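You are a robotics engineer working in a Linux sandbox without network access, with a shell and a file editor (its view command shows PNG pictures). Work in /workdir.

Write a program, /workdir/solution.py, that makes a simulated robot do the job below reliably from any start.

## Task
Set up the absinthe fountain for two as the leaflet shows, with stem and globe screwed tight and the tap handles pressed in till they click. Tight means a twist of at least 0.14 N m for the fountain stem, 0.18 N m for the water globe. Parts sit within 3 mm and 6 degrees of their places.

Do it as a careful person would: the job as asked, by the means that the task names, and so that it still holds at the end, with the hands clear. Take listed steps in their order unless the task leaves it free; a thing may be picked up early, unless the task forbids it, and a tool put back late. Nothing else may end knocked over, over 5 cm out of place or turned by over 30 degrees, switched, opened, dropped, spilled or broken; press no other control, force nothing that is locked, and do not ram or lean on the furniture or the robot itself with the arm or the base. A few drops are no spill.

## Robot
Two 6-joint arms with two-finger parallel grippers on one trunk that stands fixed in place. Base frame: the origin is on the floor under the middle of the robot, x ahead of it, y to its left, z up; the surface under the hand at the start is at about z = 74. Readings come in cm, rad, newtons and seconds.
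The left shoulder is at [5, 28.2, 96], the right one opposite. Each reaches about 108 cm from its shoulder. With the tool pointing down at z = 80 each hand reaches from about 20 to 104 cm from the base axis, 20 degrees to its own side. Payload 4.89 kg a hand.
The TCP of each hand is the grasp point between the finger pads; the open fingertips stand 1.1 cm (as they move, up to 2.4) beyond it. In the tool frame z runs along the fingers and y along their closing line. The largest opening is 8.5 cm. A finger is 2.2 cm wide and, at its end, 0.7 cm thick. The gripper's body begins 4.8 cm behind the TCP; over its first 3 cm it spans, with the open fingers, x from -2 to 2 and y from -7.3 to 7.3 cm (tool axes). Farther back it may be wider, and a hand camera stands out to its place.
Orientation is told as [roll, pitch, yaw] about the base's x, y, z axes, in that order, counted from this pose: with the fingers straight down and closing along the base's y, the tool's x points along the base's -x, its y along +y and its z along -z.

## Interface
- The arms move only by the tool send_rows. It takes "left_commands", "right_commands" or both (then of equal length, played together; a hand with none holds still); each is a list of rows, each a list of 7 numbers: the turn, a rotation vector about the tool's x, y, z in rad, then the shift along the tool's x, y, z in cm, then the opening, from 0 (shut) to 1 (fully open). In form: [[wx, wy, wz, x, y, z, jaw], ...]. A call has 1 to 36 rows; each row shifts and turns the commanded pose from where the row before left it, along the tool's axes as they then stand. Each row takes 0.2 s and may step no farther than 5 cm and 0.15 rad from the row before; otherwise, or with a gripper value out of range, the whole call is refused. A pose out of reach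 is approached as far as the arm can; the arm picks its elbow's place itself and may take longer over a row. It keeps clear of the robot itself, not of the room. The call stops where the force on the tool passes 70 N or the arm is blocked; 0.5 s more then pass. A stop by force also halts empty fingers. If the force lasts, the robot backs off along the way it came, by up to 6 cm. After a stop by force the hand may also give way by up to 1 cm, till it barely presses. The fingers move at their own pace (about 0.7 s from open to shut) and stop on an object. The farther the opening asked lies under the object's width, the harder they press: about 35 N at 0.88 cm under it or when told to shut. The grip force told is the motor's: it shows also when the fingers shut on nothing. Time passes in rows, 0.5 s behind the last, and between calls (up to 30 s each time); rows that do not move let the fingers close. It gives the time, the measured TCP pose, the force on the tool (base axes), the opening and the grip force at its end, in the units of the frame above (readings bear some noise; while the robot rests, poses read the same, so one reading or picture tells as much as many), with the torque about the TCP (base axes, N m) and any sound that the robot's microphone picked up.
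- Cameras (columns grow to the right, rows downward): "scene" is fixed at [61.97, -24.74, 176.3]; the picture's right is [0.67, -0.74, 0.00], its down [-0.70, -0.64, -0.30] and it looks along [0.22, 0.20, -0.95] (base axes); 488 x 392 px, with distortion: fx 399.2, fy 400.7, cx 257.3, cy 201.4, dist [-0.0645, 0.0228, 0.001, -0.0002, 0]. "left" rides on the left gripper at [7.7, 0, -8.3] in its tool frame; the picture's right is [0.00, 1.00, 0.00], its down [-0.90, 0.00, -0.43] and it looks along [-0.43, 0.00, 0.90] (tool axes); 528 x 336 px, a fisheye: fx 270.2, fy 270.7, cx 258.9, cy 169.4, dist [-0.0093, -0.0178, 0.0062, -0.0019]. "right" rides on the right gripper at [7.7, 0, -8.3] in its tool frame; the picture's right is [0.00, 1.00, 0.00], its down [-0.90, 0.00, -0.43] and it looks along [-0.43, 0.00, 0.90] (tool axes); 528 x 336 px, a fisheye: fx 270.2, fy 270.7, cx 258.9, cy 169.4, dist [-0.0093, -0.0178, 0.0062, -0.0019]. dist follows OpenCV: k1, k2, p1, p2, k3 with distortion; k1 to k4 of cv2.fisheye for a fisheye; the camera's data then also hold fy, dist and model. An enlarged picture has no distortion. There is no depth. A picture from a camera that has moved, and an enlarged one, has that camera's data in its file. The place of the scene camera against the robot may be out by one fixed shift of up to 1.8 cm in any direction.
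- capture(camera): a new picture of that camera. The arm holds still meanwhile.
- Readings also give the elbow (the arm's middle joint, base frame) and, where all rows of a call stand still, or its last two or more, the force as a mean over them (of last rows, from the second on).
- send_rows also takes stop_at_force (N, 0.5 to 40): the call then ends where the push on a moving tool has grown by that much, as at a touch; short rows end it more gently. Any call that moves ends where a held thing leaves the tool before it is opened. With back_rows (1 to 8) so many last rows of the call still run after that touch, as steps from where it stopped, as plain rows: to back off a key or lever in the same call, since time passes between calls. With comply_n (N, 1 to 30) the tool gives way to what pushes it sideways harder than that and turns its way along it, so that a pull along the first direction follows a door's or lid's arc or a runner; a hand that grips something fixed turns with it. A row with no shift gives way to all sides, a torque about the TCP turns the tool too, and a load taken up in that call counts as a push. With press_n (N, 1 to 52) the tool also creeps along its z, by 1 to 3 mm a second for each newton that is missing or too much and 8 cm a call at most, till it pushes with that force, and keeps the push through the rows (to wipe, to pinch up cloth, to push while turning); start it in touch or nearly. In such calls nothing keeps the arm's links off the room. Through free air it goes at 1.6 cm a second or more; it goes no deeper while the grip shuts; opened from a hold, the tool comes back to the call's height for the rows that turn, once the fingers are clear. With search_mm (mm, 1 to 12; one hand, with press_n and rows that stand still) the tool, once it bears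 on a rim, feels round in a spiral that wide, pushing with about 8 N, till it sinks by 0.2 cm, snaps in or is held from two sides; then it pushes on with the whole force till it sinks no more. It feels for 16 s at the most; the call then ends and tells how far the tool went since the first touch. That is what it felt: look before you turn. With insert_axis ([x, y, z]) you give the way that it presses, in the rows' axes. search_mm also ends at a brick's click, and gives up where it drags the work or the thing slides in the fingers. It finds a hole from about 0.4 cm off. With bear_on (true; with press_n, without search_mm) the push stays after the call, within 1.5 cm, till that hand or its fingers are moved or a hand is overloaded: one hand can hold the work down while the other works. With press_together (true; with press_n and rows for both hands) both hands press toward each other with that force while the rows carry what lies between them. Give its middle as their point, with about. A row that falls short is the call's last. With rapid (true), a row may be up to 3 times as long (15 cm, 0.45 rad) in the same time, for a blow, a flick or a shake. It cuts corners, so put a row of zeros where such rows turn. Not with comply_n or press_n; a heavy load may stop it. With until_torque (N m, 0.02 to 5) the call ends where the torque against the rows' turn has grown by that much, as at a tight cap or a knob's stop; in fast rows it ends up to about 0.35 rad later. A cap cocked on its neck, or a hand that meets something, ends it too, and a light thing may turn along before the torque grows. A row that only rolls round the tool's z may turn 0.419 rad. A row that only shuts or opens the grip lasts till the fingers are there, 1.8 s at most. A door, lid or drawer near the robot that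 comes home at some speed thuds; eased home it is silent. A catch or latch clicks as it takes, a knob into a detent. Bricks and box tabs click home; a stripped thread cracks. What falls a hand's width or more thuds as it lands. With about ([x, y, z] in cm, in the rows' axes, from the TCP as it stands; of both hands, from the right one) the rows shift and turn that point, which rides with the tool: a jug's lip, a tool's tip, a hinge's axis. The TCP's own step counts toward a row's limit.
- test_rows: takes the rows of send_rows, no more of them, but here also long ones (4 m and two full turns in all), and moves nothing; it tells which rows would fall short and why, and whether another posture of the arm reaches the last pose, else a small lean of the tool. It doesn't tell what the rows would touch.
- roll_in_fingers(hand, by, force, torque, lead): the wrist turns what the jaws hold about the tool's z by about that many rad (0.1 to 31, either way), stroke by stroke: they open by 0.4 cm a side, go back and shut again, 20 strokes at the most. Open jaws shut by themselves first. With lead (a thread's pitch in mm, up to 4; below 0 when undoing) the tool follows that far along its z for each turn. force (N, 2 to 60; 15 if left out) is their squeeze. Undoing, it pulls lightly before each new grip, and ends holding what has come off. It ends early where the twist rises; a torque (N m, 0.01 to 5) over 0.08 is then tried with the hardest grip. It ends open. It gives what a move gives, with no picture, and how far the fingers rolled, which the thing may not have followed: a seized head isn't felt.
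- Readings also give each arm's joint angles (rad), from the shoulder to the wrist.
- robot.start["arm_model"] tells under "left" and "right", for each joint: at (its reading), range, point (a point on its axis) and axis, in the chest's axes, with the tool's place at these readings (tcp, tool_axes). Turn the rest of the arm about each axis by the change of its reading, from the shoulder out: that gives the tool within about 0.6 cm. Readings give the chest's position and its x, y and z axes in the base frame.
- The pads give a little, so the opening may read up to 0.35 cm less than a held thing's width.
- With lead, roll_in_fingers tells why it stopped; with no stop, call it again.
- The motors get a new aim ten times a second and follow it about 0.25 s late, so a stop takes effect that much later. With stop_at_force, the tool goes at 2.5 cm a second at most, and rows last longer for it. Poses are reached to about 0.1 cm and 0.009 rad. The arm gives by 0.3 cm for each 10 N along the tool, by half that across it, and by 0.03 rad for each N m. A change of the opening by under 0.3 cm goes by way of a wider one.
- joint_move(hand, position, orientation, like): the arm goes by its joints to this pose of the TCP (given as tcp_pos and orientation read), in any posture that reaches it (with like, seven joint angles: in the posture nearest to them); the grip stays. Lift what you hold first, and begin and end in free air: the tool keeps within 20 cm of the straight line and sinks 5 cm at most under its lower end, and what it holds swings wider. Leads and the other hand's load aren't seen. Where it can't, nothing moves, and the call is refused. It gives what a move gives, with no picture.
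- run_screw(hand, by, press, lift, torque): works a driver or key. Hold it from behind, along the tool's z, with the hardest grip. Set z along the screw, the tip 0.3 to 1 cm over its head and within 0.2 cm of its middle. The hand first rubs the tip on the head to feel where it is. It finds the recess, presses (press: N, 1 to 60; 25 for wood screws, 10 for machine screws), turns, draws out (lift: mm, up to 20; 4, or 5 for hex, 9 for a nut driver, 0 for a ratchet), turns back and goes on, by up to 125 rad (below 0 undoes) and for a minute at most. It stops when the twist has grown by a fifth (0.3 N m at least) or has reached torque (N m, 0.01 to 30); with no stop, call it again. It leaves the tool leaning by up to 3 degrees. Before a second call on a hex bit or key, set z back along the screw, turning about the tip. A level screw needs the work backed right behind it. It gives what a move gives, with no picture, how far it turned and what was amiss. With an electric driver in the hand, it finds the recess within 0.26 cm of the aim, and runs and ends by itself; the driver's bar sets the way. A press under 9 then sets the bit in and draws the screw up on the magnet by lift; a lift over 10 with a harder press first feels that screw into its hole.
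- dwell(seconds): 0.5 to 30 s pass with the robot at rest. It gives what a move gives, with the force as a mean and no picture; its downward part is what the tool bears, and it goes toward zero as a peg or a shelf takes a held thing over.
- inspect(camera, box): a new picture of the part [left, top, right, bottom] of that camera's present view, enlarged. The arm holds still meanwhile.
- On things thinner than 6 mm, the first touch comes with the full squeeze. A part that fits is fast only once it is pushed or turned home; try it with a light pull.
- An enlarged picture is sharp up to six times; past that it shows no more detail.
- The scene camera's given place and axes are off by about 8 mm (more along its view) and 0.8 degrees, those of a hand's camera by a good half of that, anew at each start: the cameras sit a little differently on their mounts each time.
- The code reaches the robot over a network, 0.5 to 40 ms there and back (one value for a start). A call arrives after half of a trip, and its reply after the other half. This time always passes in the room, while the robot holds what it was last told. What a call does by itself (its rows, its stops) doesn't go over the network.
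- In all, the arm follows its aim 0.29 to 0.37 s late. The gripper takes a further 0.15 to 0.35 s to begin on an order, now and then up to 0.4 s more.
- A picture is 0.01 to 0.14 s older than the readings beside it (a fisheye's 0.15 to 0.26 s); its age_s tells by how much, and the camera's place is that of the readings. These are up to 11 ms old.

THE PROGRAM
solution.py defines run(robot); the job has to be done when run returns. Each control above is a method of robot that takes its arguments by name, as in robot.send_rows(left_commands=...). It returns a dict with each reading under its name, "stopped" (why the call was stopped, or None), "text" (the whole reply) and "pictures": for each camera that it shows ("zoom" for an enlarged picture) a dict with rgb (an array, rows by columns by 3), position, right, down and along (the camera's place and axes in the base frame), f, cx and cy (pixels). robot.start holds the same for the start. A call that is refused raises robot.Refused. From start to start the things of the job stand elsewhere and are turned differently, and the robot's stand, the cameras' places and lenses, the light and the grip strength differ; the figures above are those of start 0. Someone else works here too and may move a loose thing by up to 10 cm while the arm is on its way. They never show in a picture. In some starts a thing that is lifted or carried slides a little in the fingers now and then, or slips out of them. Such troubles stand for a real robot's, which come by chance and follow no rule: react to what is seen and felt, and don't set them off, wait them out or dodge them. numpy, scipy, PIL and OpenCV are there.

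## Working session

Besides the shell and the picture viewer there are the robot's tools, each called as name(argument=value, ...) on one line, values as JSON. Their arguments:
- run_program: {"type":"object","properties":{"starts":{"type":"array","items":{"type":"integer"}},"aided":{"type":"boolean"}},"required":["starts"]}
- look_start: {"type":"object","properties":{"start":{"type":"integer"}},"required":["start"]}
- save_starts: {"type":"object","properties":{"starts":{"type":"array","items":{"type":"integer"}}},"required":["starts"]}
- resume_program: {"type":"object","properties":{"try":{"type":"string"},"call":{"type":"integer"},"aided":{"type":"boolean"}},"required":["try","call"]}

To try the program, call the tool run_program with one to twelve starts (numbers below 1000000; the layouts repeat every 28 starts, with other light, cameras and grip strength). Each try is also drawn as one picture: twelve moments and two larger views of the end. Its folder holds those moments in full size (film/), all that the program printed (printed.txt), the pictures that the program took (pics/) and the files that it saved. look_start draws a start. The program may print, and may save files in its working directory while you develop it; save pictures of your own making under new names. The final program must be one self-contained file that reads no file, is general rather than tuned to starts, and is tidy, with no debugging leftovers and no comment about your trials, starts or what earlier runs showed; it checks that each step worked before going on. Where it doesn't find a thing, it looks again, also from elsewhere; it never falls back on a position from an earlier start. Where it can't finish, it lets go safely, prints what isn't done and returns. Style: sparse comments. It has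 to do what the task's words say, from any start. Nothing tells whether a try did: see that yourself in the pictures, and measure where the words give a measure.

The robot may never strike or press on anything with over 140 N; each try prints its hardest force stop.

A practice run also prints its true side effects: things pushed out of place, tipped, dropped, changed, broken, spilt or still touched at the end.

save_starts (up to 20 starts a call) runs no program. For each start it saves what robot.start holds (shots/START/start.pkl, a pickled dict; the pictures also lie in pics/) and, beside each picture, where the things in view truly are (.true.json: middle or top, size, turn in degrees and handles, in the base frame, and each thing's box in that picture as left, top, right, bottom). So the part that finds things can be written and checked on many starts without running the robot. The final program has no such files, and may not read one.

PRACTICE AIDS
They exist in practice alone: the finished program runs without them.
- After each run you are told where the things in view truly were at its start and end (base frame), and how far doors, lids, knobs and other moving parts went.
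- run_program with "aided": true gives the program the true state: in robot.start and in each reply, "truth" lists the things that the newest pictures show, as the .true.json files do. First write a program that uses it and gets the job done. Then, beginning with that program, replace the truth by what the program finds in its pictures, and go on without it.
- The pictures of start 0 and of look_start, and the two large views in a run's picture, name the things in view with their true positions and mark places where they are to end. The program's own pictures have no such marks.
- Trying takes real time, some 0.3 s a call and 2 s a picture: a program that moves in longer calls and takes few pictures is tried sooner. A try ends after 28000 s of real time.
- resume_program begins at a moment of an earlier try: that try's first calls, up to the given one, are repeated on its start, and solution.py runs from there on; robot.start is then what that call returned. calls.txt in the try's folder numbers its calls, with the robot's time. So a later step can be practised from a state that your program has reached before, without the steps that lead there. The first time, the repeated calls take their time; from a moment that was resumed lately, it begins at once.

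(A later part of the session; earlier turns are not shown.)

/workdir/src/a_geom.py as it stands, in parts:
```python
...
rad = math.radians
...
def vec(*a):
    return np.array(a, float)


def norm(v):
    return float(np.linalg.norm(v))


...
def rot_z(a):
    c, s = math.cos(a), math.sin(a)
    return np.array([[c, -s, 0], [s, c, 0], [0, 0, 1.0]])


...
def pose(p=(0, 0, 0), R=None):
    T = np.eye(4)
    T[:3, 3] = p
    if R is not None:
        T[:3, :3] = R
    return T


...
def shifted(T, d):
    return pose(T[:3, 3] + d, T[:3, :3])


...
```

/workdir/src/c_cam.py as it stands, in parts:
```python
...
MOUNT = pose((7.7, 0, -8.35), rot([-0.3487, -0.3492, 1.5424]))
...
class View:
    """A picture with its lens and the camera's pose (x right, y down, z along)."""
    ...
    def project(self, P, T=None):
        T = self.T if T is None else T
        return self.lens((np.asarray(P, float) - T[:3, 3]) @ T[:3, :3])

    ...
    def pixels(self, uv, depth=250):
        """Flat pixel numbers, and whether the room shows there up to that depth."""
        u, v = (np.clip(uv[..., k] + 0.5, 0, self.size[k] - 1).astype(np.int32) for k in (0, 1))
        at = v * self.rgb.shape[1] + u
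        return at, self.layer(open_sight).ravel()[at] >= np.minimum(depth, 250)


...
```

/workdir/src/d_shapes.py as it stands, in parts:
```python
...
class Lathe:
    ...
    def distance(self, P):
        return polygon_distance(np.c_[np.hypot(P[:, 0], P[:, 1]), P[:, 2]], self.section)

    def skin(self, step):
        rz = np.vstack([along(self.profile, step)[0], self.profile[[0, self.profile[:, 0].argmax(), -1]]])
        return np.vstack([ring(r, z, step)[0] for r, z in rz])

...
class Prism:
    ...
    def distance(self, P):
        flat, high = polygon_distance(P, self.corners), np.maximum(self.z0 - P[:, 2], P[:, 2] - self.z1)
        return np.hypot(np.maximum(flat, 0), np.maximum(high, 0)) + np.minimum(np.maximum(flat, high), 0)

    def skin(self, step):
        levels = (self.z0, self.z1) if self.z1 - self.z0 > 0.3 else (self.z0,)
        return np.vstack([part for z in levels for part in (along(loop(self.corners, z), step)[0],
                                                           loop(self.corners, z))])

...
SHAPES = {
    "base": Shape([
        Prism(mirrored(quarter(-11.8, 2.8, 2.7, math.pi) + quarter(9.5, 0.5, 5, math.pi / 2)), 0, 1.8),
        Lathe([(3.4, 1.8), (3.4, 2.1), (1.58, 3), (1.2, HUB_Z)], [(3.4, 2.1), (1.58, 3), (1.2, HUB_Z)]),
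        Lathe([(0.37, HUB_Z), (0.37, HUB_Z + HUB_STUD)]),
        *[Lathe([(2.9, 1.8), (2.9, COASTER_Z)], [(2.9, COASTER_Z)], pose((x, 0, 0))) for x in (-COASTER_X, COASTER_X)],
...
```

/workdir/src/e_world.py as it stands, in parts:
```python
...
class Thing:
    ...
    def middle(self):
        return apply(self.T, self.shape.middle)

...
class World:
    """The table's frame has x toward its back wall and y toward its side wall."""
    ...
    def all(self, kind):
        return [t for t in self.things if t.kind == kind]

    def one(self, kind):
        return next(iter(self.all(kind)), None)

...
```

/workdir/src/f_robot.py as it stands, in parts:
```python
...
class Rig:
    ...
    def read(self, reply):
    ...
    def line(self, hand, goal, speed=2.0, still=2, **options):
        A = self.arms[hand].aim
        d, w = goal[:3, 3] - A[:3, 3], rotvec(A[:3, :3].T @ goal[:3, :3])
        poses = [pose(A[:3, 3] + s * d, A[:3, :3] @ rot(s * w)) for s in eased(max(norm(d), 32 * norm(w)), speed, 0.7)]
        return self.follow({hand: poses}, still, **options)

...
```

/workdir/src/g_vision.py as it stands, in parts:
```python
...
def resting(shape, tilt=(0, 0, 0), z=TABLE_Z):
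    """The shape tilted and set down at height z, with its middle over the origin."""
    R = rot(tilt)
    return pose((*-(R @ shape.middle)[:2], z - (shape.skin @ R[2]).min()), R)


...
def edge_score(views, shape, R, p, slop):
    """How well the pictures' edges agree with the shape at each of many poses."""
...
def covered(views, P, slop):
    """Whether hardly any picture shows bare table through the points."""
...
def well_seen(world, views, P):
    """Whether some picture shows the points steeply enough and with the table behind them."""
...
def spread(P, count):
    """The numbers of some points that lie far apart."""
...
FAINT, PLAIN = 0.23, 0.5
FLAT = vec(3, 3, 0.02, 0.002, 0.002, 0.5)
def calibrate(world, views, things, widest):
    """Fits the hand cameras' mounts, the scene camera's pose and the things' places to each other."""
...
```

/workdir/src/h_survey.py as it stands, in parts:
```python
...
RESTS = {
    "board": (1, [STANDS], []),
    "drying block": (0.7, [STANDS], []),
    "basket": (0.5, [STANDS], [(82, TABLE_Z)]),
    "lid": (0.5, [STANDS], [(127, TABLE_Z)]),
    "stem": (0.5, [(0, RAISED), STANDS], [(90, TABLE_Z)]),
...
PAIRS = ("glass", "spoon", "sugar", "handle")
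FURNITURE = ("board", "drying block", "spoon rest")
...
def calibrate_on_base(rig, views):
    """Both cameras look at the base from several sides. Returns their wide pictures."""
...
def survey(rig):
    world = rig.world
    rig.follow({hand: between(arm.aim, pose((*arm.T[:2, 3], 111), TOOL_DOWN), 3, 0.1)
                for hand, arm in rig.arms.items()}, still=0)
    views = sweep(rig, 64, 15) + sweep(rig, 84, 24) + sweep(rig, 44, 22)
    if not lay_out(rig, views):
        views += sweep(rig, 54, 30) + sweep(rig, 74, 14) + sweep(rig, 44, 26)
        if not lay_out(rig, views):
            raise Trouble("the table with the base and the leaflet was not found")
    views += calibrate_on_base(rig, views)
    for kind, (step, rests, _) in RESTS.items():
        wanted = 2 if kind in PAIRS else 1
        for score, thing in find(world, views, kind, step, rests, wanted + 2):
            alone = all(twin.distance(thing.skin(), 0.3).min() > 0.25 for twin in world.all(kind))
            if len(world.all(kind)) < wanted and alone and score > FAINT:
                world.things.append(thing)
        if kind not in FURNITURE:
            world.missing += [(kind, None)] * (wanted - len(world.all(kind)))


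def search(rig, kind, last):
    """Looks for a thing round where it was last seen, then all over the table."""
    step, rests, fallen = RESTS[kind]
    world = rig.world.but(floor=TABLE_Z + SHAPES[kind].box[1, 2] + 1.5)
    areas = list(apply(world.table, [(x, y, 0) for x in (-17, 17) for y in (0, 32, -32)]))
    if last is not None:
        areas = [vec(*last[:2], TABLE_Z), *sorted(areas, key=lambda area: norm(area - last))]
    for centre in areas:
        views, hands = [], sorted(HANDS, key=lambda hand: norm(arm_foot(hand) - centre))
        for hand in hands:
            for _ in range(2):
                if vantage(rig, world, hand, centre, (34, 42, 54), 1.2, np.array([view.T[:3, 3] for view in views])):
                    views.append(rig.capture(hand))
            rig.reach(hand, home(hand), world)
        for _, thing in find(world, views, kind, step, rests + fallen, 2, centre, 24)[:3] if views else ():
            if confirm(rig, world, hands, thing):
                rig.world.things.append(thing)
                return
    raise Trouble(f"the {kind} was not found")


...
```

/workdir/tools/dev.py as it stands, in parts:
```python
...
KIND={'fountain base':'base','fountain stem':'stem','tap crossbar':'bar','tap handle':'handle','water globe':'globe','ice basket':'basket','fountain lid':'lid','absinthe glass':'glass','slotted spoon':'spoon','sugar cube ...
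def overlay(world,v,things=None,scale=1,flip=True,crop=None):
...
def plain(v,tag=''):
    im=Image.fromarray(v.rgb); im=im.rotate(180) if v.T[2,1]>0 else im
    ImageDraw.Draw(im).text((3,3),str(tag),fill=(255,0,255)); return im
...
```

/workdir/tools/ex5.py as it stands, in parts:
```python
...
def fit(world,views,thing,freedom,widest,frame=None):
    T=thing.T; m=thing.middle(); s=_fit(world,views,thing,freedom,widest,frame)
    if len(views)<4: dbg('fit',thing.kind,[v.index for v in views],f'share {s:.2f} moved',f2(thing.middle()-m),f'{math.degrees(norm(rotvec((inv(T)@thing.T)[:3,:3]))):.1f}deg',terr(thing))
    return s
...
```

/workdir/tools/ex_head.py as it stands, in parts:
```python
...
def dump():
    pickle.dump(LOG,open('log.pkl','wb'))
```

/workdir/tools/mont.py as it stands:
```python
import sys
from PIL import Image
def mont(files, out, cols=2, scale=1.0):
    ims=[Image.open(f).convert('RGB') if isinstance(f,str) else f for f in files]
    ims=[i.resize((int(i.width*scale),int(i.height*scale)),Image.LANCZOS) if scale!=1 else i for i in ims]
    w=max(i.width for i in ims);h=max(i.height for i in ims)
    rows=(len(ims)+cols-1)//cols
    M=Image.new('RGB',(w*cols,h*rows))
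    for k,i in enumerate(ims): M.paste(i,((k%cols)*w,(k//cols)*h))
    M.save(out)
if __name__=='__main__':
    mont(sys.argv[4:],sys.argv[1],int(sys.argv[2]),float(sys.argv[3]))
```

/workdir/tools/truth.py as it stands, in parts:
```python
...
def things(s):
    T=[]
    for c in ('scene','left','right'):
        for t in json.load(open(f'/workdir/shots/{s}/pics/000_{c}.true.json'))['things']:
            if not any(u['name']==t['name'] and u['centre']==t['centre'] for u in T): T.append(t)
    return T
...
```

View /workdir/start0/pics/000_scene.png

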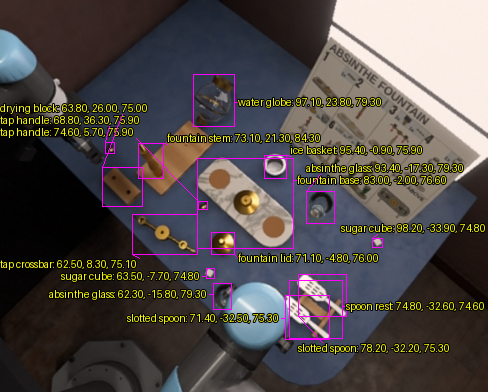

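```bash
cd /workdir; ls runs; cat tools/dev.py; cat /tmp/show.sh; cat tools/fake.py
```

```text
002_start0
003_start0
004_start0
005_start0
006_start0
007_start10
007_start11
007_start17
007_start4
008_start0
009_start0
009_start8
010_start1
010_start10
010_start11
010_start14
010_start17
010_start2
010_start3
010_start4
010_start6
010_start8
011_start14
011_start3
011_start7
012_start0
012_start10
012_start11
012_start17
012_start4
012_start6
import pickle,sys,glob,json
from PIL import Image,ImageDraw
sys.path.insert(0,'/workdir/tools')
from mont import mont
for _f in sorted(glob.glob('/workdir/src/*.py')): exec(compile(open(_f).read(),_f,'exec'))
np.set_printoptions(precision=3,suppress=True,linewidth=160)
def loadlog(run):
    L=pickle.load(open(f'/workdir/runs/{run}/log.pkl','rb'))
    return [View(e['pic'],e['cam'],e['tool']) for e in L]
def rectify(v,origin,ex,ey,xr,yr,res,grid=1.0):
    xs=np.arange(xr[0],xr[1],res); ys=np.arange(yr[1],yr[0],-res)
    P=np.array(origin)+xs[None,:,None]*np.array(ex)+ys[:,None,None]*np.array(ey)
    uv=v.project(P).astype(np.float32)
    im=Image.fromarray(cv2.remap(v.rgb,uv[...,0],uv[...,1],cv2.INTER_CUBIC))
    d=ImageDraw.Draw(im,'RGBA')
    if grid:
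        for x in np.arange(math.ceil(xr[0]/grid)*grid,xr[1],grid):
            px=(x-xr[0])/res; d.line([px,0,px,im.height],fill=(255,0,255,70)); d.text((px+2,2),f'{x:g}',fill=(255,0,0))
        for y in np.arange(math.ceil(yr[0]/grid)*grid,yr[1],grid):
            py=(yr[1]-y)/res; d.line([0,py,im.width,py],fill=(255,0,255,70)); d.text((2,py-10),f'{y:g}',fill=(255,0,0))
    return im
def side(v,foot,xr,yr,res,grid=0.5):
    d=np.array(foot)-v.T[:3,3]; d[2]=0; d=unit(d)
    return rectify(v,foot,np.cross(d,UP),UP,xr,yr,res,grid)
import time
KIND={'fountain base':'base','fountain stem':'stem','tap crossbar':'bar','tap handle':'handle','water globe':'globe','ice basket':'basket','fountain lid':'lid','absinthe glass':'glass','slotted spoon':'spoon','sugar cube':'sugar','peg board':'board','drying block':'drying block','spoon rest':'spoon rest','leaflet':'leaflet'}
def overlay(world,v,things=None,scale=1,flip=True,crop=None):
    im=Image.fromarray(v.rgb).resize((int(v.size[0]*scale),int(v.size[1]*scale)),Image.BICUBIC); d=ImageDraw.Draw(im)
    for t in (world.things if things is None else things):
        P,_=outline(world,v,t)
        for u in (v.project(apply(t.T,P))+0.5)*scale: d.rectangle([u[0]-.5,u[1]-.5,u[0]+.5,u[1]+.5],fill=(255,0,255))
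    if crop is not None:
        uv=(v.project(apply(crop.T,crop.shape.skin))+.5)*scale; c=(uv.min(0)+uv.max(0))/2; h=0.62*np.ptp(uv,axis=0).max()
        im=im.crop([*(c-h),*(c+h)]).resize((400,400),Image.BICUBIC)
    return im.rotate(180) if flip and v.T[2,1]>0 else im
def err(s,t):
    from truth import things
    c=[u for u in things(s) if KIND[u['name']]==t.kind]
    if not c: return None
    u=min(c,key=lambda u:norm(u['centre']-t.middle()))
    dy=math.degrees(wrap(yaw_of(t.T)-rad(u['yaw']),2*math.pi/t.shape.turns)) if t.shape.turns else 0
    return np.r_[t.middle()-u['centre'],dy]
def loadpk(run):
    V=[]
    with open(glob.glob(f'/workdir/runs/{run}/log.pk')[0],'rb') as f:
        while True:
            try: e=pickle.load(f)
            except EOFError: break
            v=View(e['pic'],e['cam'],e['tool']); v.opening,v.others,v.T,v.e=e['opening'],[np.r_[o[0],o[1]][None] if isinstance(o,tuple) else o for o in e['others']],e['T'],e; V.append(v)
    return V
def world_of(v):
    w=World(); w.table=v.e['table']; w.things=[Thing(k,T) for k,T in v.e['things']]; return w
def plain(v,tag=''):
    im=Image.fromarray(v.rgb); im=im.rotate(180) if v.T[2,1]>0 else im
    ImageDraw.Draw(im).text((3,3),str(tag),fill=(255,0,255)); return im
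def entry(run,call):
    with open(f'/workdir/runs/{run}/log.pk','rb') as f:
        while True:
            e=pickle.load(f)
            if e['call']>=call: return e
def world_at(run,call):
    e=entry(run,call); w=World(); w.table=e['table']; w.things=[Thing(k,T) for k,T in e['things']]
    for h,a in w.arms.items(): a.T=a.aim=home(h)
    return w
def why(w,hand,T,opening,near,skip=()):
    q=joints_for(hand,T); Tt,arm=arm_at(hand,q); b=gripper_balls(opening)
    P=np.vstack([apply(T,b[:,:3]),arm[0]]); r=np.r_[b[:,3]+np.where(np.arange(len(b))<PAD_BALLS,.05,.2),ARM_RADII+1]; out=[]
    for t in w.things:
        if t in skip: continue
        d=t.distance(P,r+3)-r
        if t in near: d=d*np.where(np.arange(len(d))<PAD_BALLS,20,2)
        out.append((round(float(d.min()),1),t.kind,int(d.argmin())))
    d=(P[:,2]-74-r)*np.where(np.arange(len(r))<PAD_BALLS,20,2); out.append((round(float(d.min()),1),'table',int(d.argmin())))
    out.append((round(float(w.slack(hand,q,opening,skip,near=near)[0]),1),'~all',-1))
    return min(out)
def explain(w,t,T=None,rise=LIFT):
    T=t.T if T is None else T; S=Stances(w,t,T,rise); old,t.T=t.T,T; near=w.touching(t); print(t.kind,t.middle().round(1),'axis',T[:3,2].round(2),'ok',np.isfinite(S.score).sum((1,2)))
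    for hand in HANDS:
        line=''
        for gi,(hold,G,_) in enumerate(S.grips):
            q=joints_for(hand,S.tools[gi]); ks=np.flatnonzero(joint_room(q)>0.12)
            if len(ks): r=max((why(w,hand,S.tools[gi,j],hold.open,near),j) for j in ks); line+=f" {math.degrees(math.acos(-G[2,2])):.0f}{'f' if G[2,0]>1e-3 else ''}:{r[0][1]}{r[0][2]}={r[0][0]}"
        print('  ',hand,line)
    t.T=old; return S
#!/bin/bash
# show.sh RUN_startN from to [f]
D=/workdir/runs/$1/dbg.txt
(if [ -z "$4" ]; then grep -v "\] fit " $D; else cat $D; fi) | awk -v a=$2 -v b=$3 '{n=substr($1,2)+0; if(n>=a&&n<=b) print}' | sed 's/stopped in row/S/; s/ (\(left\|right\) hand)://; s/the force on the tool changed by as much as was asked.*heard/.. heard/; s/the force on the tool changed.*//; s/the commanded pose.*heard/.. heard/; s/the commanded pose.*//; s/{.stop_at_force.: \([0-9.]*\)}/f\1/; s/{.until_torque.: \([0-9.]*\)}/t\1/; s/, / /g; s/  */ /g' | cut -c1-${W:-170}
"""Offline check of the job's logic: kinematic robot, oracle vision. usage: fake.py [-v] [-d] starts..."""
exec(open('/workdir/tools/pl1.py').read().split("if __name__")[0])
import traceback,os
WORLDS=pickle.load(open('/workdir/tools/worlds.pk','rb'))
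def truth_world(n):
    w=World(); w.table=WORLDS[n][0]; w.things=[Thing(k,T) for k,T in WORLDS[n][1]]
    for h,a in w.arms.items(): a.T=a.aim=home(h)
    return w
VERB='-v' in sys.argv; DIST='-d' in sys.argv
class Fake:
    class Refused(Exception): pass
    def __init__(s,n):
        s.w=truth_world(n); s.start=pickle.load(open(f'/workdir/shots/{n}/start.pkl','rb')); s.rng=np.random.default_rng(n); s.t=0; s.calls=0; s.pics=0
        s.places=leaflet_places(s.w.one('base')); s.hold={h:None for h in HANDS}; s.cmd={h:home(h) for h in HANDS}; s.F={h:0 for h in HANDS}; s.tq={h:0 for h in HANDS}
        for t in s.w.things: t.turn=0; t.clicked=False; t.rest=t.T.copy()
        s.start={**s.start,**s.reply(None,'')}; s.hits=set(); s.slips=set()
    def reply(s,stopped,text):
        r=dict(stopped=stopped,text=text,time=s.t)
        for h,a in s.w.arms.items():
            r[h+'_tcp_pos']=a.T[:3,3].tolist(); r[h+'_orientation']=Rotation.from_matrix(a.T[:3,:3]@TOOL_DOWN.T).as_euler('xyz').tolist()
            r[h+'_ft_force']=[0,0,s.F[h]]; r[h+'_ft_torque']=[0,0,s.tq[h]]; r[h+'_gripper_width']=a.width
        return r
    def seat(s,t):
        for p in s.places:
            if p.kind==t.kind and norm((t.middle()-apply(p.drawn(),t.shape.middle))[:2])<0.35:
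                z=p.drawn()[2,3]
                if t.kind in TWIST: z+=max(0,0.5-LEAD*t.turn)
                if t.kind=='handle' and not t.clicked: z+=0.3
                return z-t.T[2,3],p
        if norm((t.middle()-apply(t.rest,t.shape.middle))[:2])<0.4: return t.rest[2,3]-t.T[2,3],None
        return TABLE_Z-t.skin()[:,2].min(),None
    def grab(s,h,jaw):
        a=s.w.arms[h]
        if s.hold[h] is not None:
            if jaw>a.width: t=s.hold[h]; t.T=shifted(t.T,s.seat(t)[0]*UP); s.hold[h]=a.load=None; a.width=jaw; s.F[h]=s.tq[h]=0; s.cmd[h]=a.T
            return
        if jaw<a.width-0.01:
            tip=fingertip(max(jaw,0.1)); G=np.mgrid[-1.1:1.1:9j,-a.width/2:a.width/2:0.04,tip-3.75:tip:31j].reshape(3,-1).T
            for t in s.w.things:
                if norm(t.middle()-a.T[:3,3])<t.shape.radius+4:
                    y=G[t.distance(apply(a.T,G),0.1)<0.02,1]
                    if len(y) and np.ptp(y)>jaw:
                        s.hold[h]=a.load=t; a.width=np.ptp(y); a.grip=shifted(inv(a.T)@t.T,vec(0,-(y.min()+y.max())/2,0)); return
        a.width=jaw
    def send_rows(s,left_commands=None,right_commands=None,stop_at_force=None,until_torque=None):
        s.calls+=1; stopped=None; text=''; C={h:c for h,c in (('left',left_commands),('right',right_commands)) if c}
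        n=len(next(iter(C.values()))); assert 1<=n<=36 and all(len(c)==n for c in C.values()); assert stop_at_force is None or .5<=stop_at_force<=40
        for k in range(n):
            s.t+=0.2
            for h,c in C.items():
                r=vec(*c[k]); a=s.w.arms[h]; assert np.isfinite(r).all() and 0<=r[6]<=1
                if norm(r[:3])>0.15 or norm(r[3:6])>5: print('  REFUSED',norm(r[:3]),norm(r[3:6])); raise s.Refused('row too long')
                before=s.cmd[h]; T=s.cmd[h]=before@pose(r[3:6],rot(r[:3])); t=s.hold[h]; q=joints_for(h,T)
                if joint_room(q)[0]<0: print('  OUT OF REACH',h,T[:3,3],q); s.cmd[h]=before; stopped='blocked'; break
                a.T=T
                if t is not None:
                    t.T=T@a.grip; deep,p=s.seat(t); s.F[h]=0
                    if p and t.kind in TWIST and deep>-0.3:
                        t.turn+=yaw_of(before@inv(T)); s.tq[h]=max(0,t.turn-0.5/LEAD)*0.65; deep=min(deep,0) if norm(r[:3])>0 else deep
                        if until_torque and s.tq[h]>until_torque+0.05: stopped='torque'
                    if deep>0:
                        a.T=shifted(T,deep*UP); t.T=a.T@a.grip; s.F[h]=deep/0.025
                        if stop_at_force and s.F[h]>stop_at_force: stopped='force'; s.F[h]=0
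                        if t.kind=='handle' and p and s.F[h]>15 and not t.clicked: t.clicked=True; text='heard: click'
                    if DIST and t not in s.slips and not p and -deep>2 and s.rng.random()<0.02 and t.kind not in ('bar',):
                        s.slips.add(t); s.hold[h]=a.load=None; a.width=r[6]*8.5; stopped='left the tool'
                        rests=RESTS[t.kind][2] or RESTS[t.kind][1][:1]; tilt,z=rests[0]
                        s.drop(t,pose(R=rot_z(s.rng.uniform(0,6.3)))@resting(t.shape,(rad(tilt),0,0),z),'slip')
                s.grab(h,r[6]*8.5)
                if norm(r[:6])>0:
                    B=gripper_balls(a.width); P=np.vstack([apply(a.T,B[:,:3]),arm_at(h,q)[1][0]]); rr=np.r_[B[:,3],ARM_RADII]
                    for u in s.w.things:
                        if u is not s.hold[h] and (h,u) not in s.hits and (d:=(u.distance(P,rr)-rr).min())<-0.05: s.hits.add((h,u)); print('  HIT',h,u.kind,round(d,2),'call',s.calls,TAG[0])
                    if (P[:,2]-rr).min()<73.97: print('  HIT table',TAG[0])
            if stopped: break
        if stopped:
            for h in C: s.cmd[h]=s.w.arms[h].T
        s.t+=0.5+(0.7 if n==1 else 0)
        return s.reply(stopped,text)
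    def drop(s,t,T0,why):
        for r in np.r_[np.full(30,10),np.full(100,30)]:
            c=t.middle()*[1,1,0]+s.rng.uniform(3,r)*heading(s.rng.uniform(0,6.3)); T=shifted(T0,c); P=apply(T,t.shape.skin)
            if s.w.from_rim(P).min()>2 and s.w.distance(P,np.full(len(P),3.),[u for u in s.w.things if u is not t],False).min()>2: t.T=t.rest=T; print('  *',why,t.kind,c[:2].round(),f'tilt {math.degrees(tilt_of(T)):.0f}'); return
    def capture(s,camera): s.pics+=1; return dict(pictures={camera:s.start['pictures'][camera].copy()})
    def inspect(s,camera,box): s.pics+=1; return dict(pictures={'zoom':s.start['pictures'][camera].copy()})
TAG=['']
def fit(world,views,thing,freedom,widest,frame=None):
    c=[u for u in R.w.things if u.kind==thing.kind]; u=min(c,key=lambda u:norm(u.middle()-thing.middle()))
    if norm(u.middle()-thing.middle())>0.7 or abs(tilt_of(u.T)-tilt_of(thing.T))>0.3: return 0.1
    thing.T=aligned(u.T,thing.T,u.shape); return 0.55
def find(world,views,kind,step,rests,count,centre=None,reach=0.,yaws=None):
    return [(0.5,Thing(kind,u.T)) for u in R.w.all(kind) if norm((u.middle()-centre)[:2])<reach and all(norm(u.middle()-t.middle())>1 for t in world.all(kind))]
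def survey(rig):
    rig.world.table=R.w.table
    for k in RESTS:
        while k not in FURNITURE and len(R.w.all(k))<(2 if k in PAIRS else 1):
            t=Thing(k,pose((70,0,74))); t.turn=0; t.clicked=False; R.w.things.append(t); R.drop(t,resting(t.shape),'added')
    rig.world.things=[Thing(t.kind,t.T) for t in R.w.things]
_take=take
def take(rig,p):
    G=inv(p.grip); k=p.thing.kind
    LINE.append(f"{k[:3]}:{p.hand[0].upper()}{math.degrees(math.acos(-G[2,2])):.0f}{'f' if G[2,0]>1e-3 else ''}"+(f'h{HOLDS[k].index(p.hold)}' if len(HOLDS[k])>1 else '')+(f'a{math.degrees(p.arc):.0f}' if k in TWIST and p.final else '')+('' if p.final else '>'))
    u=min(R.w.all(k),key=lambda u:norm(u.middle()-p.thing.middle()))
    if DIST and R.rng.random()<0.15 and not p.thing.placed: R.drop(u,shifted(resting(u.shape,rotvec(u.T[:3,:3])),0*UP),'moved')
    return _take(rig,p)
def traced(name):
    f=globals()[name]
    def g(*a,**k):
        TAG[0]=name; t0=time.process_time(); r=f(*a,**k); CPU[name]+=time.process_time()-t0
        if VERB: print('   ',name,f'{R.t:.0f}s cpu {time.process_time()-t0:.1f}',r if name=='vantage' else '')
        if name=='vantage' and not r: LINE.append('(blind)')
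        return r
    globals()[name]=g
for _n in ('take','put','set_down','screw','press','vantage','let_go','search','trapped_parts','plan_move','go_home'): traced(_n)
for n in [int(a) for a in sys.argv[1:] if a[0]!='-']:
    R=Fake(n); LINE=[]; CPU=collections.Counter(); t0=time.process_time(); print(f'== {n}',flush=True)
    try: run(R)
    except Exception: traceback.print_exc()
    off=[p.kind for p in R.places if min(norm(t.middle()-apply(p.drawn(),t.shape.middle)) for t in R.w.all(p.kind))>0.3]
    print(' ',' '.join(LINE)); print(f'  sim {R.t:.0f}s calls {R.calls} pics {R.pics} cpu {time.process_time()-t0:.0f}s',{k:round(v) for k,v in CPU.items() if v>5},'OFF' if off else 'OK',off or '',flush=True)
```

```bash
cd /workdir; ls -la tools; cat tools/truth.py; for f in tools/sv*.py; do echo "== $f"; cat $f; done 2>/dev/null | head -80; grep -h "found\|missing" runs/012_start0/dbg.txt runs/012_start6/dbg.txt
```

```text
total 152
drwxr-xr-x  2 agent agent  4096 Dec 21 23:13 .
drwxr-xr-x 10 agent agent  4096 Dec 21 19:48 ..
-rw-r--r--  1 agent agent  4963 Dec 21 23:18 dev.py
-rw-r--r--  1 agent agent  1907 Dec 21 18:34 ex2.py
-rw-r--r--  1 agent agent  1333 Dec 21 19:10 ex3.py
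-rw-r--r--  1 agent agent  3438 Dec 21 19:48 ex4.py
-rw-r--r--  1 agent agent  5356 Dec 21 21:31 ex5.py
-rw-r--r--  1 agent agent  1804 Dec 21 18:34 ex_head.py
-rw-r--r--  1 agent agent  8456 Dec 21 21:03 fake.py
-rwxr-xr-x  1 agent agent   124 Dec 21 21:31 mk.sh
-rw-r--r--  1 agent agent   664 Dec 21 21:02 mkworlds.py
-rw-r--r--  1 agent agent   575 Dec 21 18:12 mont.py
-rw-r--r--  1 agent agent   935 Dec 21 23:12 moves.py
-rw-r--r--  1 agent agent  2346 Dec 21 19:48 pl1.py
-rw-r--r--  1 agent agent  2059 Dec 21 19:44 pl3.py
-rw-r--r--  1 agent agent  2348 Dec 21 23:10 refine.py
-rw-r--r--  1 agent agent   521 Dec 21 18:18 sheet.py
-rw-r--r--  1 agent agent   738 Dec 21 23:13 track.py
-rw-r--r--  1 agent agent   605 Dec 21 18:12 truth.py
-rw-r--r--  1 agent agent 58844 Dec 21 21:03 worlds.pk
import json,sys,glob,pickle,os
def things(s):
    T=[]
    for c in ('scene','left','right'):
        for t in json.load(open(f'/workdir/shots/{s}/pics/000_{c}.true.json'))['things']:
            if not any(u['name']==t['name'] and u['centre']==t['centre'] for u in T): T.append(t)
    return T
if __name__=='__main__':
    S=[int(a) for a in sys.argv[1:]]
    names=sorted({t['name'] for s in S for t in things(s)})
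    for n in names:
        print('==',n)
        for s in S:
            print(s,' | '.join(f"{t['centre']} {t['size']} y{t['yaw']:.0f} t{t['tilt']}" for t in things(s) if t['name']==n))
== tools/sv*.py
[33 55s]    found leaflet [114.8, -15.6, 87.3] err [0.98, 0.04, -0.03] yaw -1 tilt 0.1/0
[33 55s]    found base [83.0, -2.0, 76.6] err [0.02, -0.0, -0.04] yaw 0 tilt 0.0/0
[33 55s]    found board [79.6, 21.5, 75.1] err [-0.04, 0.05, 0.04] yaw 90 tilt 0.0/0
[33 55s]    found drying block [63.8, 26.0, 75.0] 
[33 55s]    found basket [95.5, -0.9, 76.0] err [0.09, -0.02, 0.07] yaw 0 tilt 0.0/0
[33 55s]    found lid [71.1, -4.8, 76.0] err [-0.0, -0.0, 0.02] yaw 0 tilt 0.0/0
[33 55s]    found stem [73.0, 21.4, 84.4] err [-0.06, 0.1, 0.07] yaw 0 tilt 0.0/0
[33 55s]    found glass [93.4, -17.3, 79.3] err [0.02, -0.01, -0.0] yaw 0 tilt 0.0/0
[33 55s]    found glass [62.2, -15.8, 79.3] err [-0.07, -0.01, -0.0] yaw 0 tilt 0.0/0
[33 55s]    found spoon [71.4, -32.6, 75.2] err [-0.0, -0.08, -0.09] yaw 0 tilt 0.0/0
[33 55s]    found spoon [78.2, -32.3, 75.2] err [0.0, -0.05, -0.09] yaw -0 tilt 0.0/0
[33 55s]    found spoon rest [74.8, -32.7, 74.6] 
[33 55s]    found bar [62.4, 8.4, 75.1] err [-0.06, 0.06, 0.0] yaw -0 tilt 0.0/0
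[33 55s]    found globe [97.2, 24.1, 79.4] err [0.14, 0.25, 0.12] yaw 0 tilt 57.2/54
[33 55s]    found sugar [63.4, -7.7, 74.8] err [-0.06, -0.0, 0.01] yaw 1 tilt 0.0/0
[33 55s]    found sugar [76.9, -34.5, 74.8] err [-21.27, -0.58, -0.01] yaw 22 tilt 0.0/0
[33 55s]    found handle [74.6, 5.7, 75.9] err [-0.0, -0.0, 0.02] yaw -1 tilt 0.0/0
[33 55s]    found handle [68.6, 36.4, 75.9] err [-0.18, 0.11, -0.01] yaw 1 tilt 0.0/0
[33 55s]    missing []
[33 53s]    found leaflet [118.9, -7.0, 87.3] 
[33 53s]    found base [95.1, 4.4, 76.6] err [0.01, -0.0, 0.03] yaw -0 tilt 0.1/0
[33 53s]    found board [86.7, 33.7, 75.1] err [0.02, 0.09, 0.04] yaw -90 tilt 0.0/0
[33 53s]    found drying block [68.7, 31.0, 75.0] err [-0.08, 0.04, 0.04] yaw 0 tilt 0.0/0
[33 53s]    found basket [86.9, -18.9, 76.0] err [0.05, -0.02, 0.09] yaw 0 tilt 0.0/0
[33 53s]    found lid [78.5, 10.8, 76.1] err [-0.04, 0.03, 0.05] yaw 0 tilt 0.0/0
[33 53s]    found stem [80.2, 33.9, 84.4] err [-0.04, 0.12, 0.07] yaw 0 tilt 0.0/0
[33 53s]    found glass [73.1, -10.1, 79.3] err [-0.08, 0.06, 0.01] yaw 0 tilt 0.0/0
[33 53s]    found glass [93.8, -34.0, 79.3] err [0.11, -0.12, -0.01] yaw 0 tilt 0.0/0
[33 53s]    found spoon [122.3, 62.2, 75.2] err [46.41, 88.51, -0.11] yaw -86 tilt 0.0/0
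[33 53s]    found spoon [108.0, -4.6, 75.2] err [32.12, 21.71, -0.1] yaw 8 tilt 0.0/0
[33 53s]    found spoon rest [72.5, -26.2, 74.6] 
[33 53s]    found bar [69.7, 9.5, 75.1] err [-0.13, 0.0, 0.03] yaw -0 tilt 0.0/0
[33 53s]    found globe [93.1, 42.0, 80.8] err [0.13, 0.34, 0.06] yaw 0 tilt 0.0/0
[33 53s]    found sugar [84.4, -33.4, 74.8] err [0.06, -0.05, -0.0] yaw 0 tilt 0.0/0
[33 53s]    found sugar [71.7, -38.0, 74.8] err [0.01, -0.04, 0.01] yaw 0 tilt 0.0/0
[33 53s]    found handle [63.8, 17.4, 75.9] err [-0.08, 0.11, 0.02] yaw -5 tilt 0.0/0
[33 53s]    found handle [65.5, 43.7, 75.9] err [-0.1, 0.27, -0.0] yaw -5 tilt 0.0/0
[33 53s]    missing []
```

```bash
cd /workdir; cat > /tmp/v1.py <<'EOF'
exec(open('/workdir/tools/dev.py').read())
def head(run,n):
    V=[]
    with open(f'/workdir/runs/{run}/log.pk','rb') as f:
        for _ in range(n):
            try: e=pickle.load(f)
            except EOFError: break
            v=View(e['pic'],e['cam'],e['tool']); v.opening,v.others,v.T,v.e=e['opening'],[np.r_[o[0],o[1]][None] if isinstance(o,tuple) else o for o in e['others']],e['T'],e; V.append(v)
    return V
for run in sys.argv[1:]:
    V=head(run,22)
    print(run,[(i,v.camera[0],v.e['tag'][:3],(v.model or 'z')[0]) for i,v in enumerate(V)])
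    ims=[plain(v,i) for i,v in enumerate(V) if v.model=='fisheye'][:10]
    W=Image.new('RGB',(528*3,336*4))
    for i,im in enumerate(ims): W.paste(im,(528*(i%3),336*(i//3)))
    W.save(f'/workdir/view/sv_{run}.png')
EOF
export OMP_NUM_THREADS=1; timeout 200 python /tmp/v1.py 012_start6 012_start0
```

```text
012_start6 [(0, 'l', 'sur', 'f'), (1, 'r', 'sur', 'f'), (2, 'l', 'sur', 'f'), (3, 'r', 'sur', 'f'), (4, 'l', 'sur', 'f'), (5, 'r', 'sur', 'f'), (6, 's', 'sur', 'r'), (7, 'l', 'sur', 'z'), (8, 'l', 'sur', 'f'), (9, 'l', 'sur', 'z'), (10, 'l', 'sur', 'z'), (11, 'l', 'sur', 'z'), (12, 'l', 'sur', 'f'), (13, 'r', 'sur', 'z'), (14, 'r', 'sur', 'f'), (15, 'r', 'sur', 'z'), (16, 'r', 'sur', 'z'), (17, 'r', 'sur', 'z'), (18, 'r', 'sur', 'f'), (19, 'l', 'che', 'z'), (20, 'r', 'che', 'z'), (21, 'r', 'tak', 'z')]
012_start0 [(0, 'l', 'sur', 'f'), (1, 'r', 'sur', 'f'), (2, 'l', 'sur', 'f'), (3, 'r', 'sur', 'f'), (4, 'l', 'sur', 'f'), (5, 'r', 'sur', 'f'), (6, 's', 'sur', 'r'), (7, 'l', 'sur', 'z'), (8, 'l', 'sur', 'f'), (9, 'l', 'sur', 'z'), (10, 'l', 'sur', 'z'), (11, 'l', 'sur', 'z'), (12, 'l', 'sur', 'f'), (13, 'r', 'sur', 'z'), (14, 'r', 'sur', 'f'), (15, 'r', 'sur', 'z'), (16, 'r', 'sur', 'z'), (17, 'r', 'sur', 'z'), (18, 'r', 'sur', 'f'), (19, 'l', 'che', 'z'), (20, 'r', 'che', 'z'), (21, 'l', 'tak', 'z')]
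```

View /workdir/view/sv_012_start6.png

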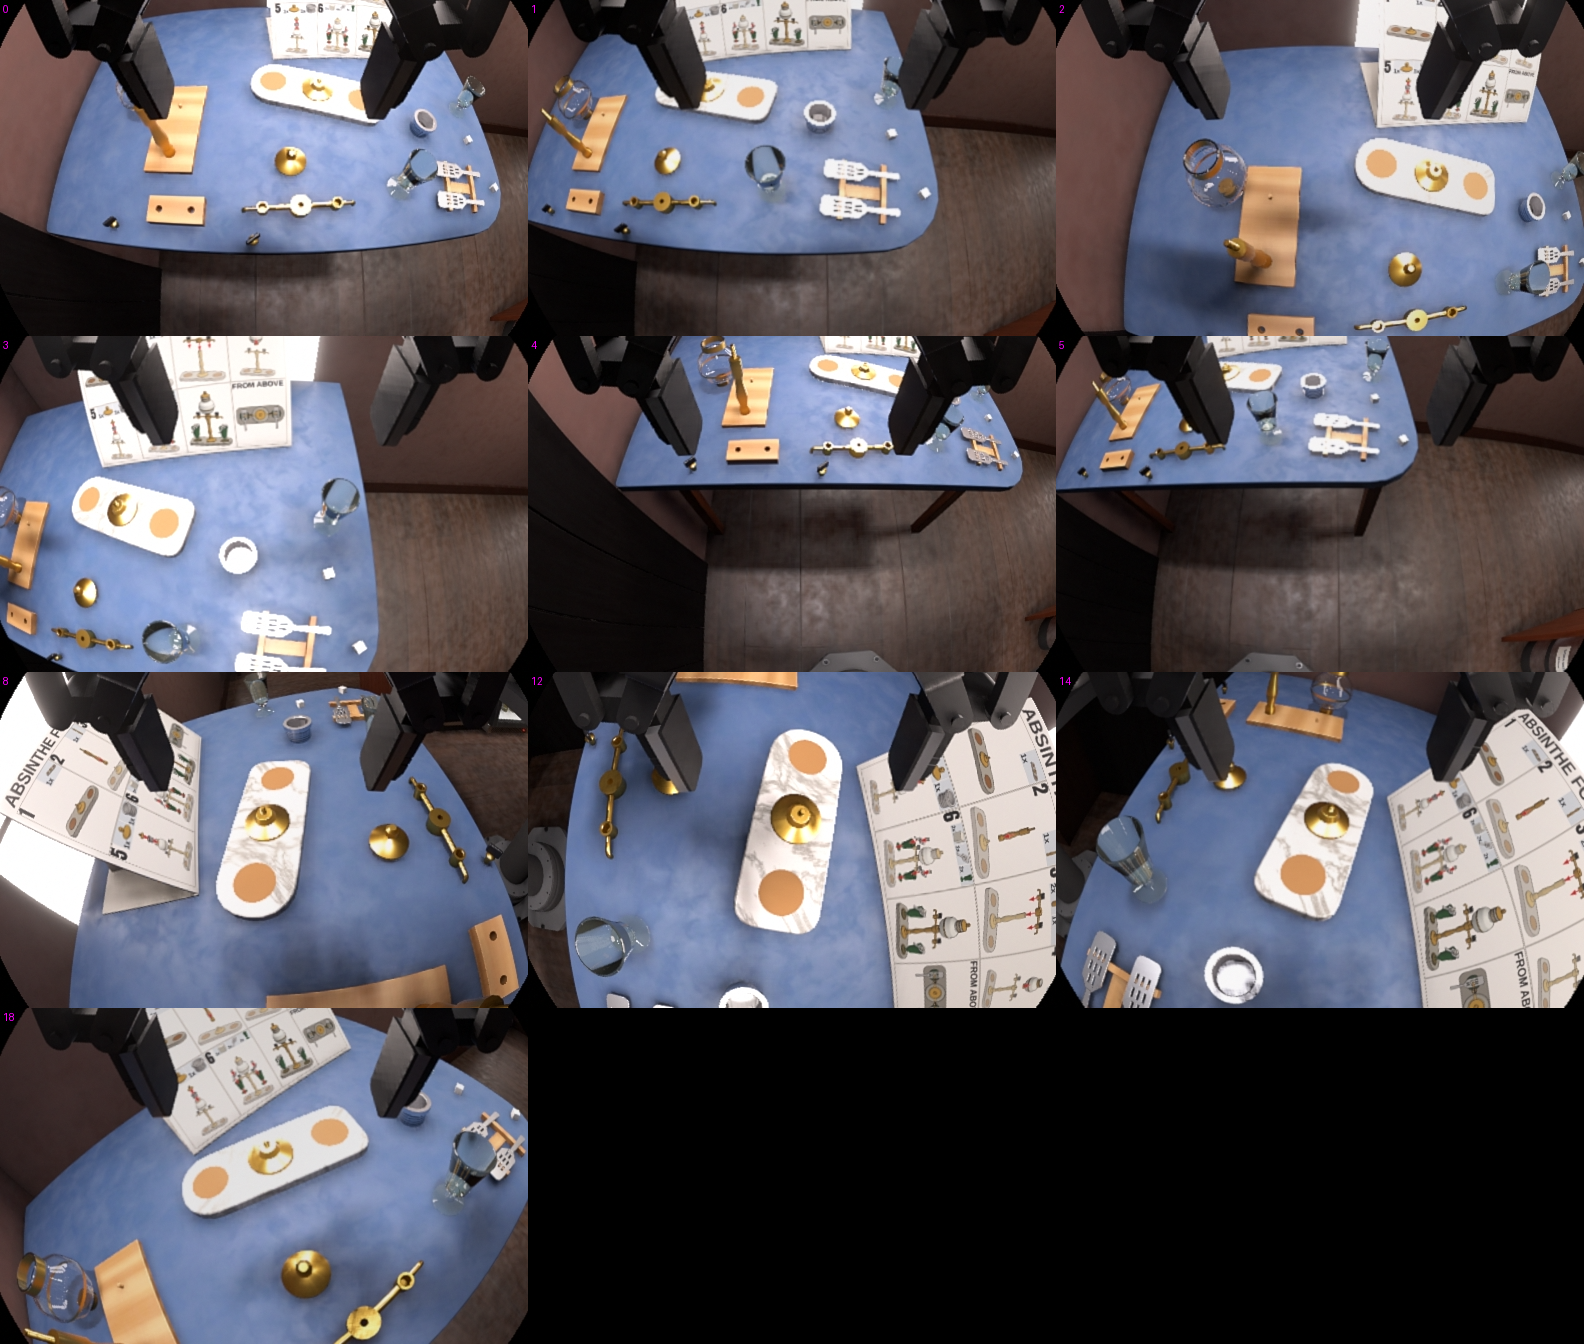

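```bash
cd /workdir; cat > tools/svcache.py <<'EOF'
"""Calibrates the recorded surveys once; /tmp/sv/RUN.pk = views with calibrated poses, table, leaflet, base, truth."""
exec(open('/workdir/tools/dev.py').read())
import os
os.makedirs('/tmp/sv',exist_ok=True)
def head(run,n):
    V=[]
    with open(f'/workdir/runs/{run}/log.pk','rb') as f:
        for _ in range(n):
            try: e=pickle.load(f)
            except EOFError: break
            v=View(e['pic'],e['cam'],e['tool']); v.opening,v.others,v.T,v.e=e['opening'],[np.r_[o[0],o[1]][None] if isinstance(o,tuple) else o for o in e['others']],e['T'],e; V.append(v)
    return V
if __name__=='__main__':
  for run in sys.argv[1:]:
    t0=time.time(); old=int(run[:3])<11
    V=head(run,23 if old else 40)
    if not old: V=[v for v in V if v.e['tag']=='survey']
    w=World(); sweep_=V[:6]
    for v in V:
        if v.tool is not None: v.T=v.tool@MOUNT
    e=V[-1].e; w.table=e['table']; w.things=[Thing(k,T) for k,T in e['things'] if k in('leaflet','base')]
    if len(w.things)<2: print(run,'no base'); continue
    base=w.one('base'); calibrate(w,sweep_,[base],0.8)
    rest=V[7:]; close=[v for v in rest if v.model!='fisheye' and v.camera!='scene']; wide=[v for v in rest if v.model=='fisheye']
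    if old: wide=[wide[i] for i in (0,3,4,7) if i<len(wide)]
    for v in close+wide: v.T=v.tool@w.arms[v.camera].mount
    calibrate(w,sweep_+wide+close,[base],0.6)
    truth={}
    for v in V:
        for u in v.e['truth'] or []: truth[u['name'],tuple(np.round(u['centre']))]=u
    pickle.dump(dict(views=[(v.e['pic'],v.camera,v.tool,v.opening,v.others,v.T) for v in sweep_+wide],table=w.table,things=[(t.kind,t.T) for t in w.things],truth=list(truth.values())),open(f'/tmp/sv/{run}.pk','wb'))
    print(run,len(V),len(truth),f'{time.time()-t0:.0f}s',flush=True)
EOF
export OMP_NUM_THREADS=1; timeout 560 python tools/svcache.py $(ls runs | grep -E "^(009|01[0-2])")
```

```text
009_start0 23 18 3s
009_start8 15 17 2s
010_start1 23 18 2s
010_start10 23 19 3s
010_start11 23 17 3s
010_start14 23 18 3s
010_start17 23 18 3s
010_start2 no base
010_start3 23 18 3s
010_start4 23 18 3s
010_start6 no base
010_start8 23 17 3s
011_start14 20 18 3s
011_start3 20 18 2s
011_start7 20 18 2s
012_start0 19 18 3s
012_start10 19 19 3s
012_start11 19 17 3s
012_start17 19 18 3s
012_start4 19 18 3s
012_start6 19 18 2s
```

```bash
cd /workdir; cat > tools/sv.py <<'EOF'
"""Replays the survey's finder. usage: sv.py [-v] [kinds,..] runs"""
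exec(open('/workdir/tools/dev.py').read())
import os
def load(run):
    D=pickle.load(open(f'/tmp/sv/{run}.pk','rb')); V=[]
    for pic,cam,tool,op,others,T in D['views']:
        v=View(pic,cam,tool); v.opening,v.others,v.T=op,others,T; V.append(v)
    w=World(); w.table=D['table']; w.things=[Thing(k,T) for k,T in D['things']]
    return w,V,D['truth']
def off(truth,t):
    c=[u for u in truth if KIND.get(u['name'])==t.kind]
    return min((norm(u['centre']-t.middle()) for u in c),default=-1)
if __name__=='__main__':
  args=[a for a in sys.argv[1:] if a[0]!='-']; VERB='-v' in sys.argv
  for run in args or sorted(f[:-3] for f in os.listdir('/tmp/sv')):
    w,V,truth=load(run); t0=time.process_time(); line=[]
    _find=globals().get('_find',find)
    def find(world,views,kind,*a,**k):
        t1=time.process_time(); r=_find(world,views,kind,*a,**k)
        line.append(f"{kind[:5]}:"+','.join(f"{s:.2f}"+('' if 0<=off(truth,t)<0.8 else 'x' if off(truth,t)>0 else '?') for s,t in r)+(f'({time.process_time()-t1:.0f}s)' if VERB else ''))
        return r
    list_parts(w,V)
    bad=[(t.kind,t.middle().round().tolist()) for t in w.things if off(truth,t)>0.8 and t.kind!='leaflet']
    print(run,f'{time.process_time()-t0:.0f}s','BAD' if bad or w.missing else 'ok',bad or '',w.missing or '',' '.join(line),flush=True)
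EOF
python - <<'EOF'
import re
p='/workdir/src/h_survey.py'; s=open(p).read()
old=s[s.index("    views += calibrate_on_base(rig, views)\n"):s.index("def search(rig")]
new='''    list_parts(world, views + calibrate_on_base(rig, views))


'''
s=s.replace(old,new)
s=s.replace('''def survey(rig):''','''def list_parts(world, views):
    for kind, (step, rests, _) in RESTS.items():
        wanted = 2 if kind in PAIRS else 1
        for score, thing in find(world, views, kind, step, rests, wanted + 2):
            alone = all(twin.distance(thing.skin(), 0.3).min() > 0.25 for twin in world.all(kind))
            if len(world.all(kind)) < wanted and alone and score > FAINT:
                world.things.append(thing)
        if kind not in FURNITURE:
            world.missing += [(kind, None)] * (wanted - len(world.all(kind)))


def survey(rig):''')
open(p,'w').write(s)
EOF
export OMP_NUM_THREADS=1; timeout 560 python tools/sv.py -v 012_start6 012_start0 012_start4 012_start10
```

```text
012_start6 44s BAD [('spoon', [117.0, 62.0, 75.0]), ('spoon', [108.0, -5.0, 75.0])]  board:0.72,0.71,0.39x(4s) dryin:0.72,0.37x,0.37x(3s) baske:0.66,0.23x,0.21x(1s) lid:0.63,0.24x,0.22x(1s) stem:0.53,0.42x,0.19x,0.18x(1s) glass:0.45,0.37,0.22x,0.18x(2s) spoon:0.47x,0.40x,0.40x,0.39x(5s) spoon:0.41,0.24x,0.19x(2s) bar:0.56,0.19x,0.19x(5s) globe:0.51,0.42x,0.35x,0.29x,0.28x,0.28x(12s) sugar:0.37,0.37,0.30x,0.22x(3s) handl:0.39,0.37,0.22x,0.20x(4s)
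012_start0 37s BAD [('sugar', [77.0, -34.0, 75.0])]  board:0.73,0.73,0.42x(3s) dryin:0.66,0.40x,0.40x(2s) baske:0.60,0.18x,0.18x(1s) lid:0.60,0.24x,0.21x(1s) stem:0.56,0.37x,0.24x,0.18x(2s) glass:0.41,0.39,0.21x,0.16x(2s) spoon:0.46,0.46,0.40x,0.33x(4s) spoon:0.42,0.23x,0.21x(2s) bar:0.52,0.21x,0.21x(4s) globe:0.47,0.44,0.29,0.27,0.27,0.26x(10s) sugar:0.46,0.31x,0.24x,0.23x(2s) handl:0.42,0.37,0.32x,0.24x(3s)
012_start4 40s ok   board:0.69,0.69,0.41x(3s) dryin:0.70,0.38x,0.29x(3s) baske:0.67,0.20x,0.19x(1s) lid:0.64,0.27x,0.21x(1s) stem:0.63,0.43x,0.32x,0.16x(2s) glass:0.48,0.36,0.27x,0.25x(2s) spoon:0.58,0.55,0.34x,0.31x(5s) spoon:0.45,0.28x,0.28x(2s) bar:0.54,0.22x,0.18x(4s) globe:0.57,0.44x,0.36x,0.31x,0.30x,0.26x(11s) sugar:0.48,0.46,0.34x,0.33x(2s) handl:0.46,0.46,0.30x,0.11x(3s)
012_start10 32s ok   board:0.72,0.72,0.35x(3s) dryin:0.66,0.40x,0.38x(2s) baske:0.65,0.20x,0.18x(1s) lid:0.61,0.26x,0.21x(1s) stem:0.50,0.37x,0.25x,0.20x(1s) glass:0.41,0.35,0.21x,0.19x(1s) spoon:0.49,0.45,0.31x,0.28x(4s) spoon:0.44,0.18x,0.17x(1s) bar:0.53,0.22x,0.16x(3s) globe:0.45,0.37,0.32,0.31,0.27x,0.26x(9s) sugar:0.49,0.34,0.30x,0.26x(2s) handl:0.46,0.40,0.27x,0.26x(2s)
```

```bash
cd /workdir; cat > /tmp/t1.py <<'EOF'
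__name__='x'
exec(open('/workdir/tools/sv.py').read())
run,kind,z=sys.argv[1],sys.argv[2],float(sys.argv[3])
w,V,truth=load(run); shape=SHAPES[kind]; rest=resting(shape,(0,0,0),z); step=RESTS[kind][0]
ims=[]
for u in truth:
    if KIND.get(u['name'])==kind:
        T=shifted(pose(R=rot_z(rad(u['yaw'])))@rest,vec(*u['centre'][:2],0)); t=Thing(kind,T)
        print(u['centre'],u['yaw'],'edge',edge_score(V,shape,T[None,:3,:3],T[None,:3,3],0.6*step),[float(edge_score([v],shape,T[None,:3,:3],T[None,:3,3],0.6*step)[0].round(2)) for v in V])
        skin=t.skin(); outer=skin[spread(skin,12)]; a=t.middle()[None]
        print(' anchor',covered(V,a,step),well_seen(w,V,a),'probes',covered(V,outer,0.4*step)*1)
        print(' fit',fit(w,V,t,FLAT,0.6*step),t.middle())
        for v in V:
            if v.pixels(v.project(t.middle()[None]))[1][0]: ims.append(overlay(w,v,[t],4,crop=t).resize((200,200)))
W=Image.new('RGB',(200*6,200*((len(ims)+5)//6)))
for i,im in enumerate(ims): W.paste(im,(200*(i%6),200*(i//6)))
W.save('/workdir/view/t1.png')
EOF
export OMP_NUM_THREADS=1; timeout 200 python /tmp/t1.py 012_start0 sugar 74; cp view/t1.png view/t1a.png; timeout 200 python /tmp/t1.py 012_start6 spoon 75.2; python tools/mont.py view/t1b.png 1 1 view/t1a.png view/t1.png
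```

```text
[98.2, -33.9, 74.8] 70.0 edge [0.33] [0.21, 0.31, 0.21, 0.38, 0.0, 0.29, 0.01, 0.0, 0.0, 0.0]
 anchor [False] [ True] probes [0 0 0 0 0 0 0 0 0 0 0 0]
 fit 0.3102385086744814 [ 98.175 -33.916  74.802]
[63.5, -7.7, 74.8] -81.0 edge [0.515] [0.35, 0.38, 0.28, 0.0, 0.29, 0.33, 0.28, 0.44, 0.44, 0.08]
 anchor [ True] [ True] probes [1 1 1 1 1 1 1 1 1 1 1 1]
 fit 0.46965307830164793 [63.457 -7.709 74.807]
[69.1, -25.4, 75.3] -98.0 edge [0.512] [0.46, 0.47, 0.14, 0.35, 0.25, 0.4, 0.1, 0.15, 0.41, 0.4]
 anchor [ True] [ True] probes [1 1 1 1 1 1 1 1 1 1 1 1]
 fit 0.4585615790431273 [ 69.145 -25.484  75.224]
[75.9, -26.3, 75.3] -98.0 edge [0.487] [0.32, 0.46, 0.29, 0.45, 0.22, 0.42, 0.18, 0.07, 0.41, 0.24]
 anchor [ True] [ True] probes [1 1 1 1 1 1 1 1 1 1 1 1]
 fit 0.4318736376171878 [ 75.888 -26.385  75.231]
```

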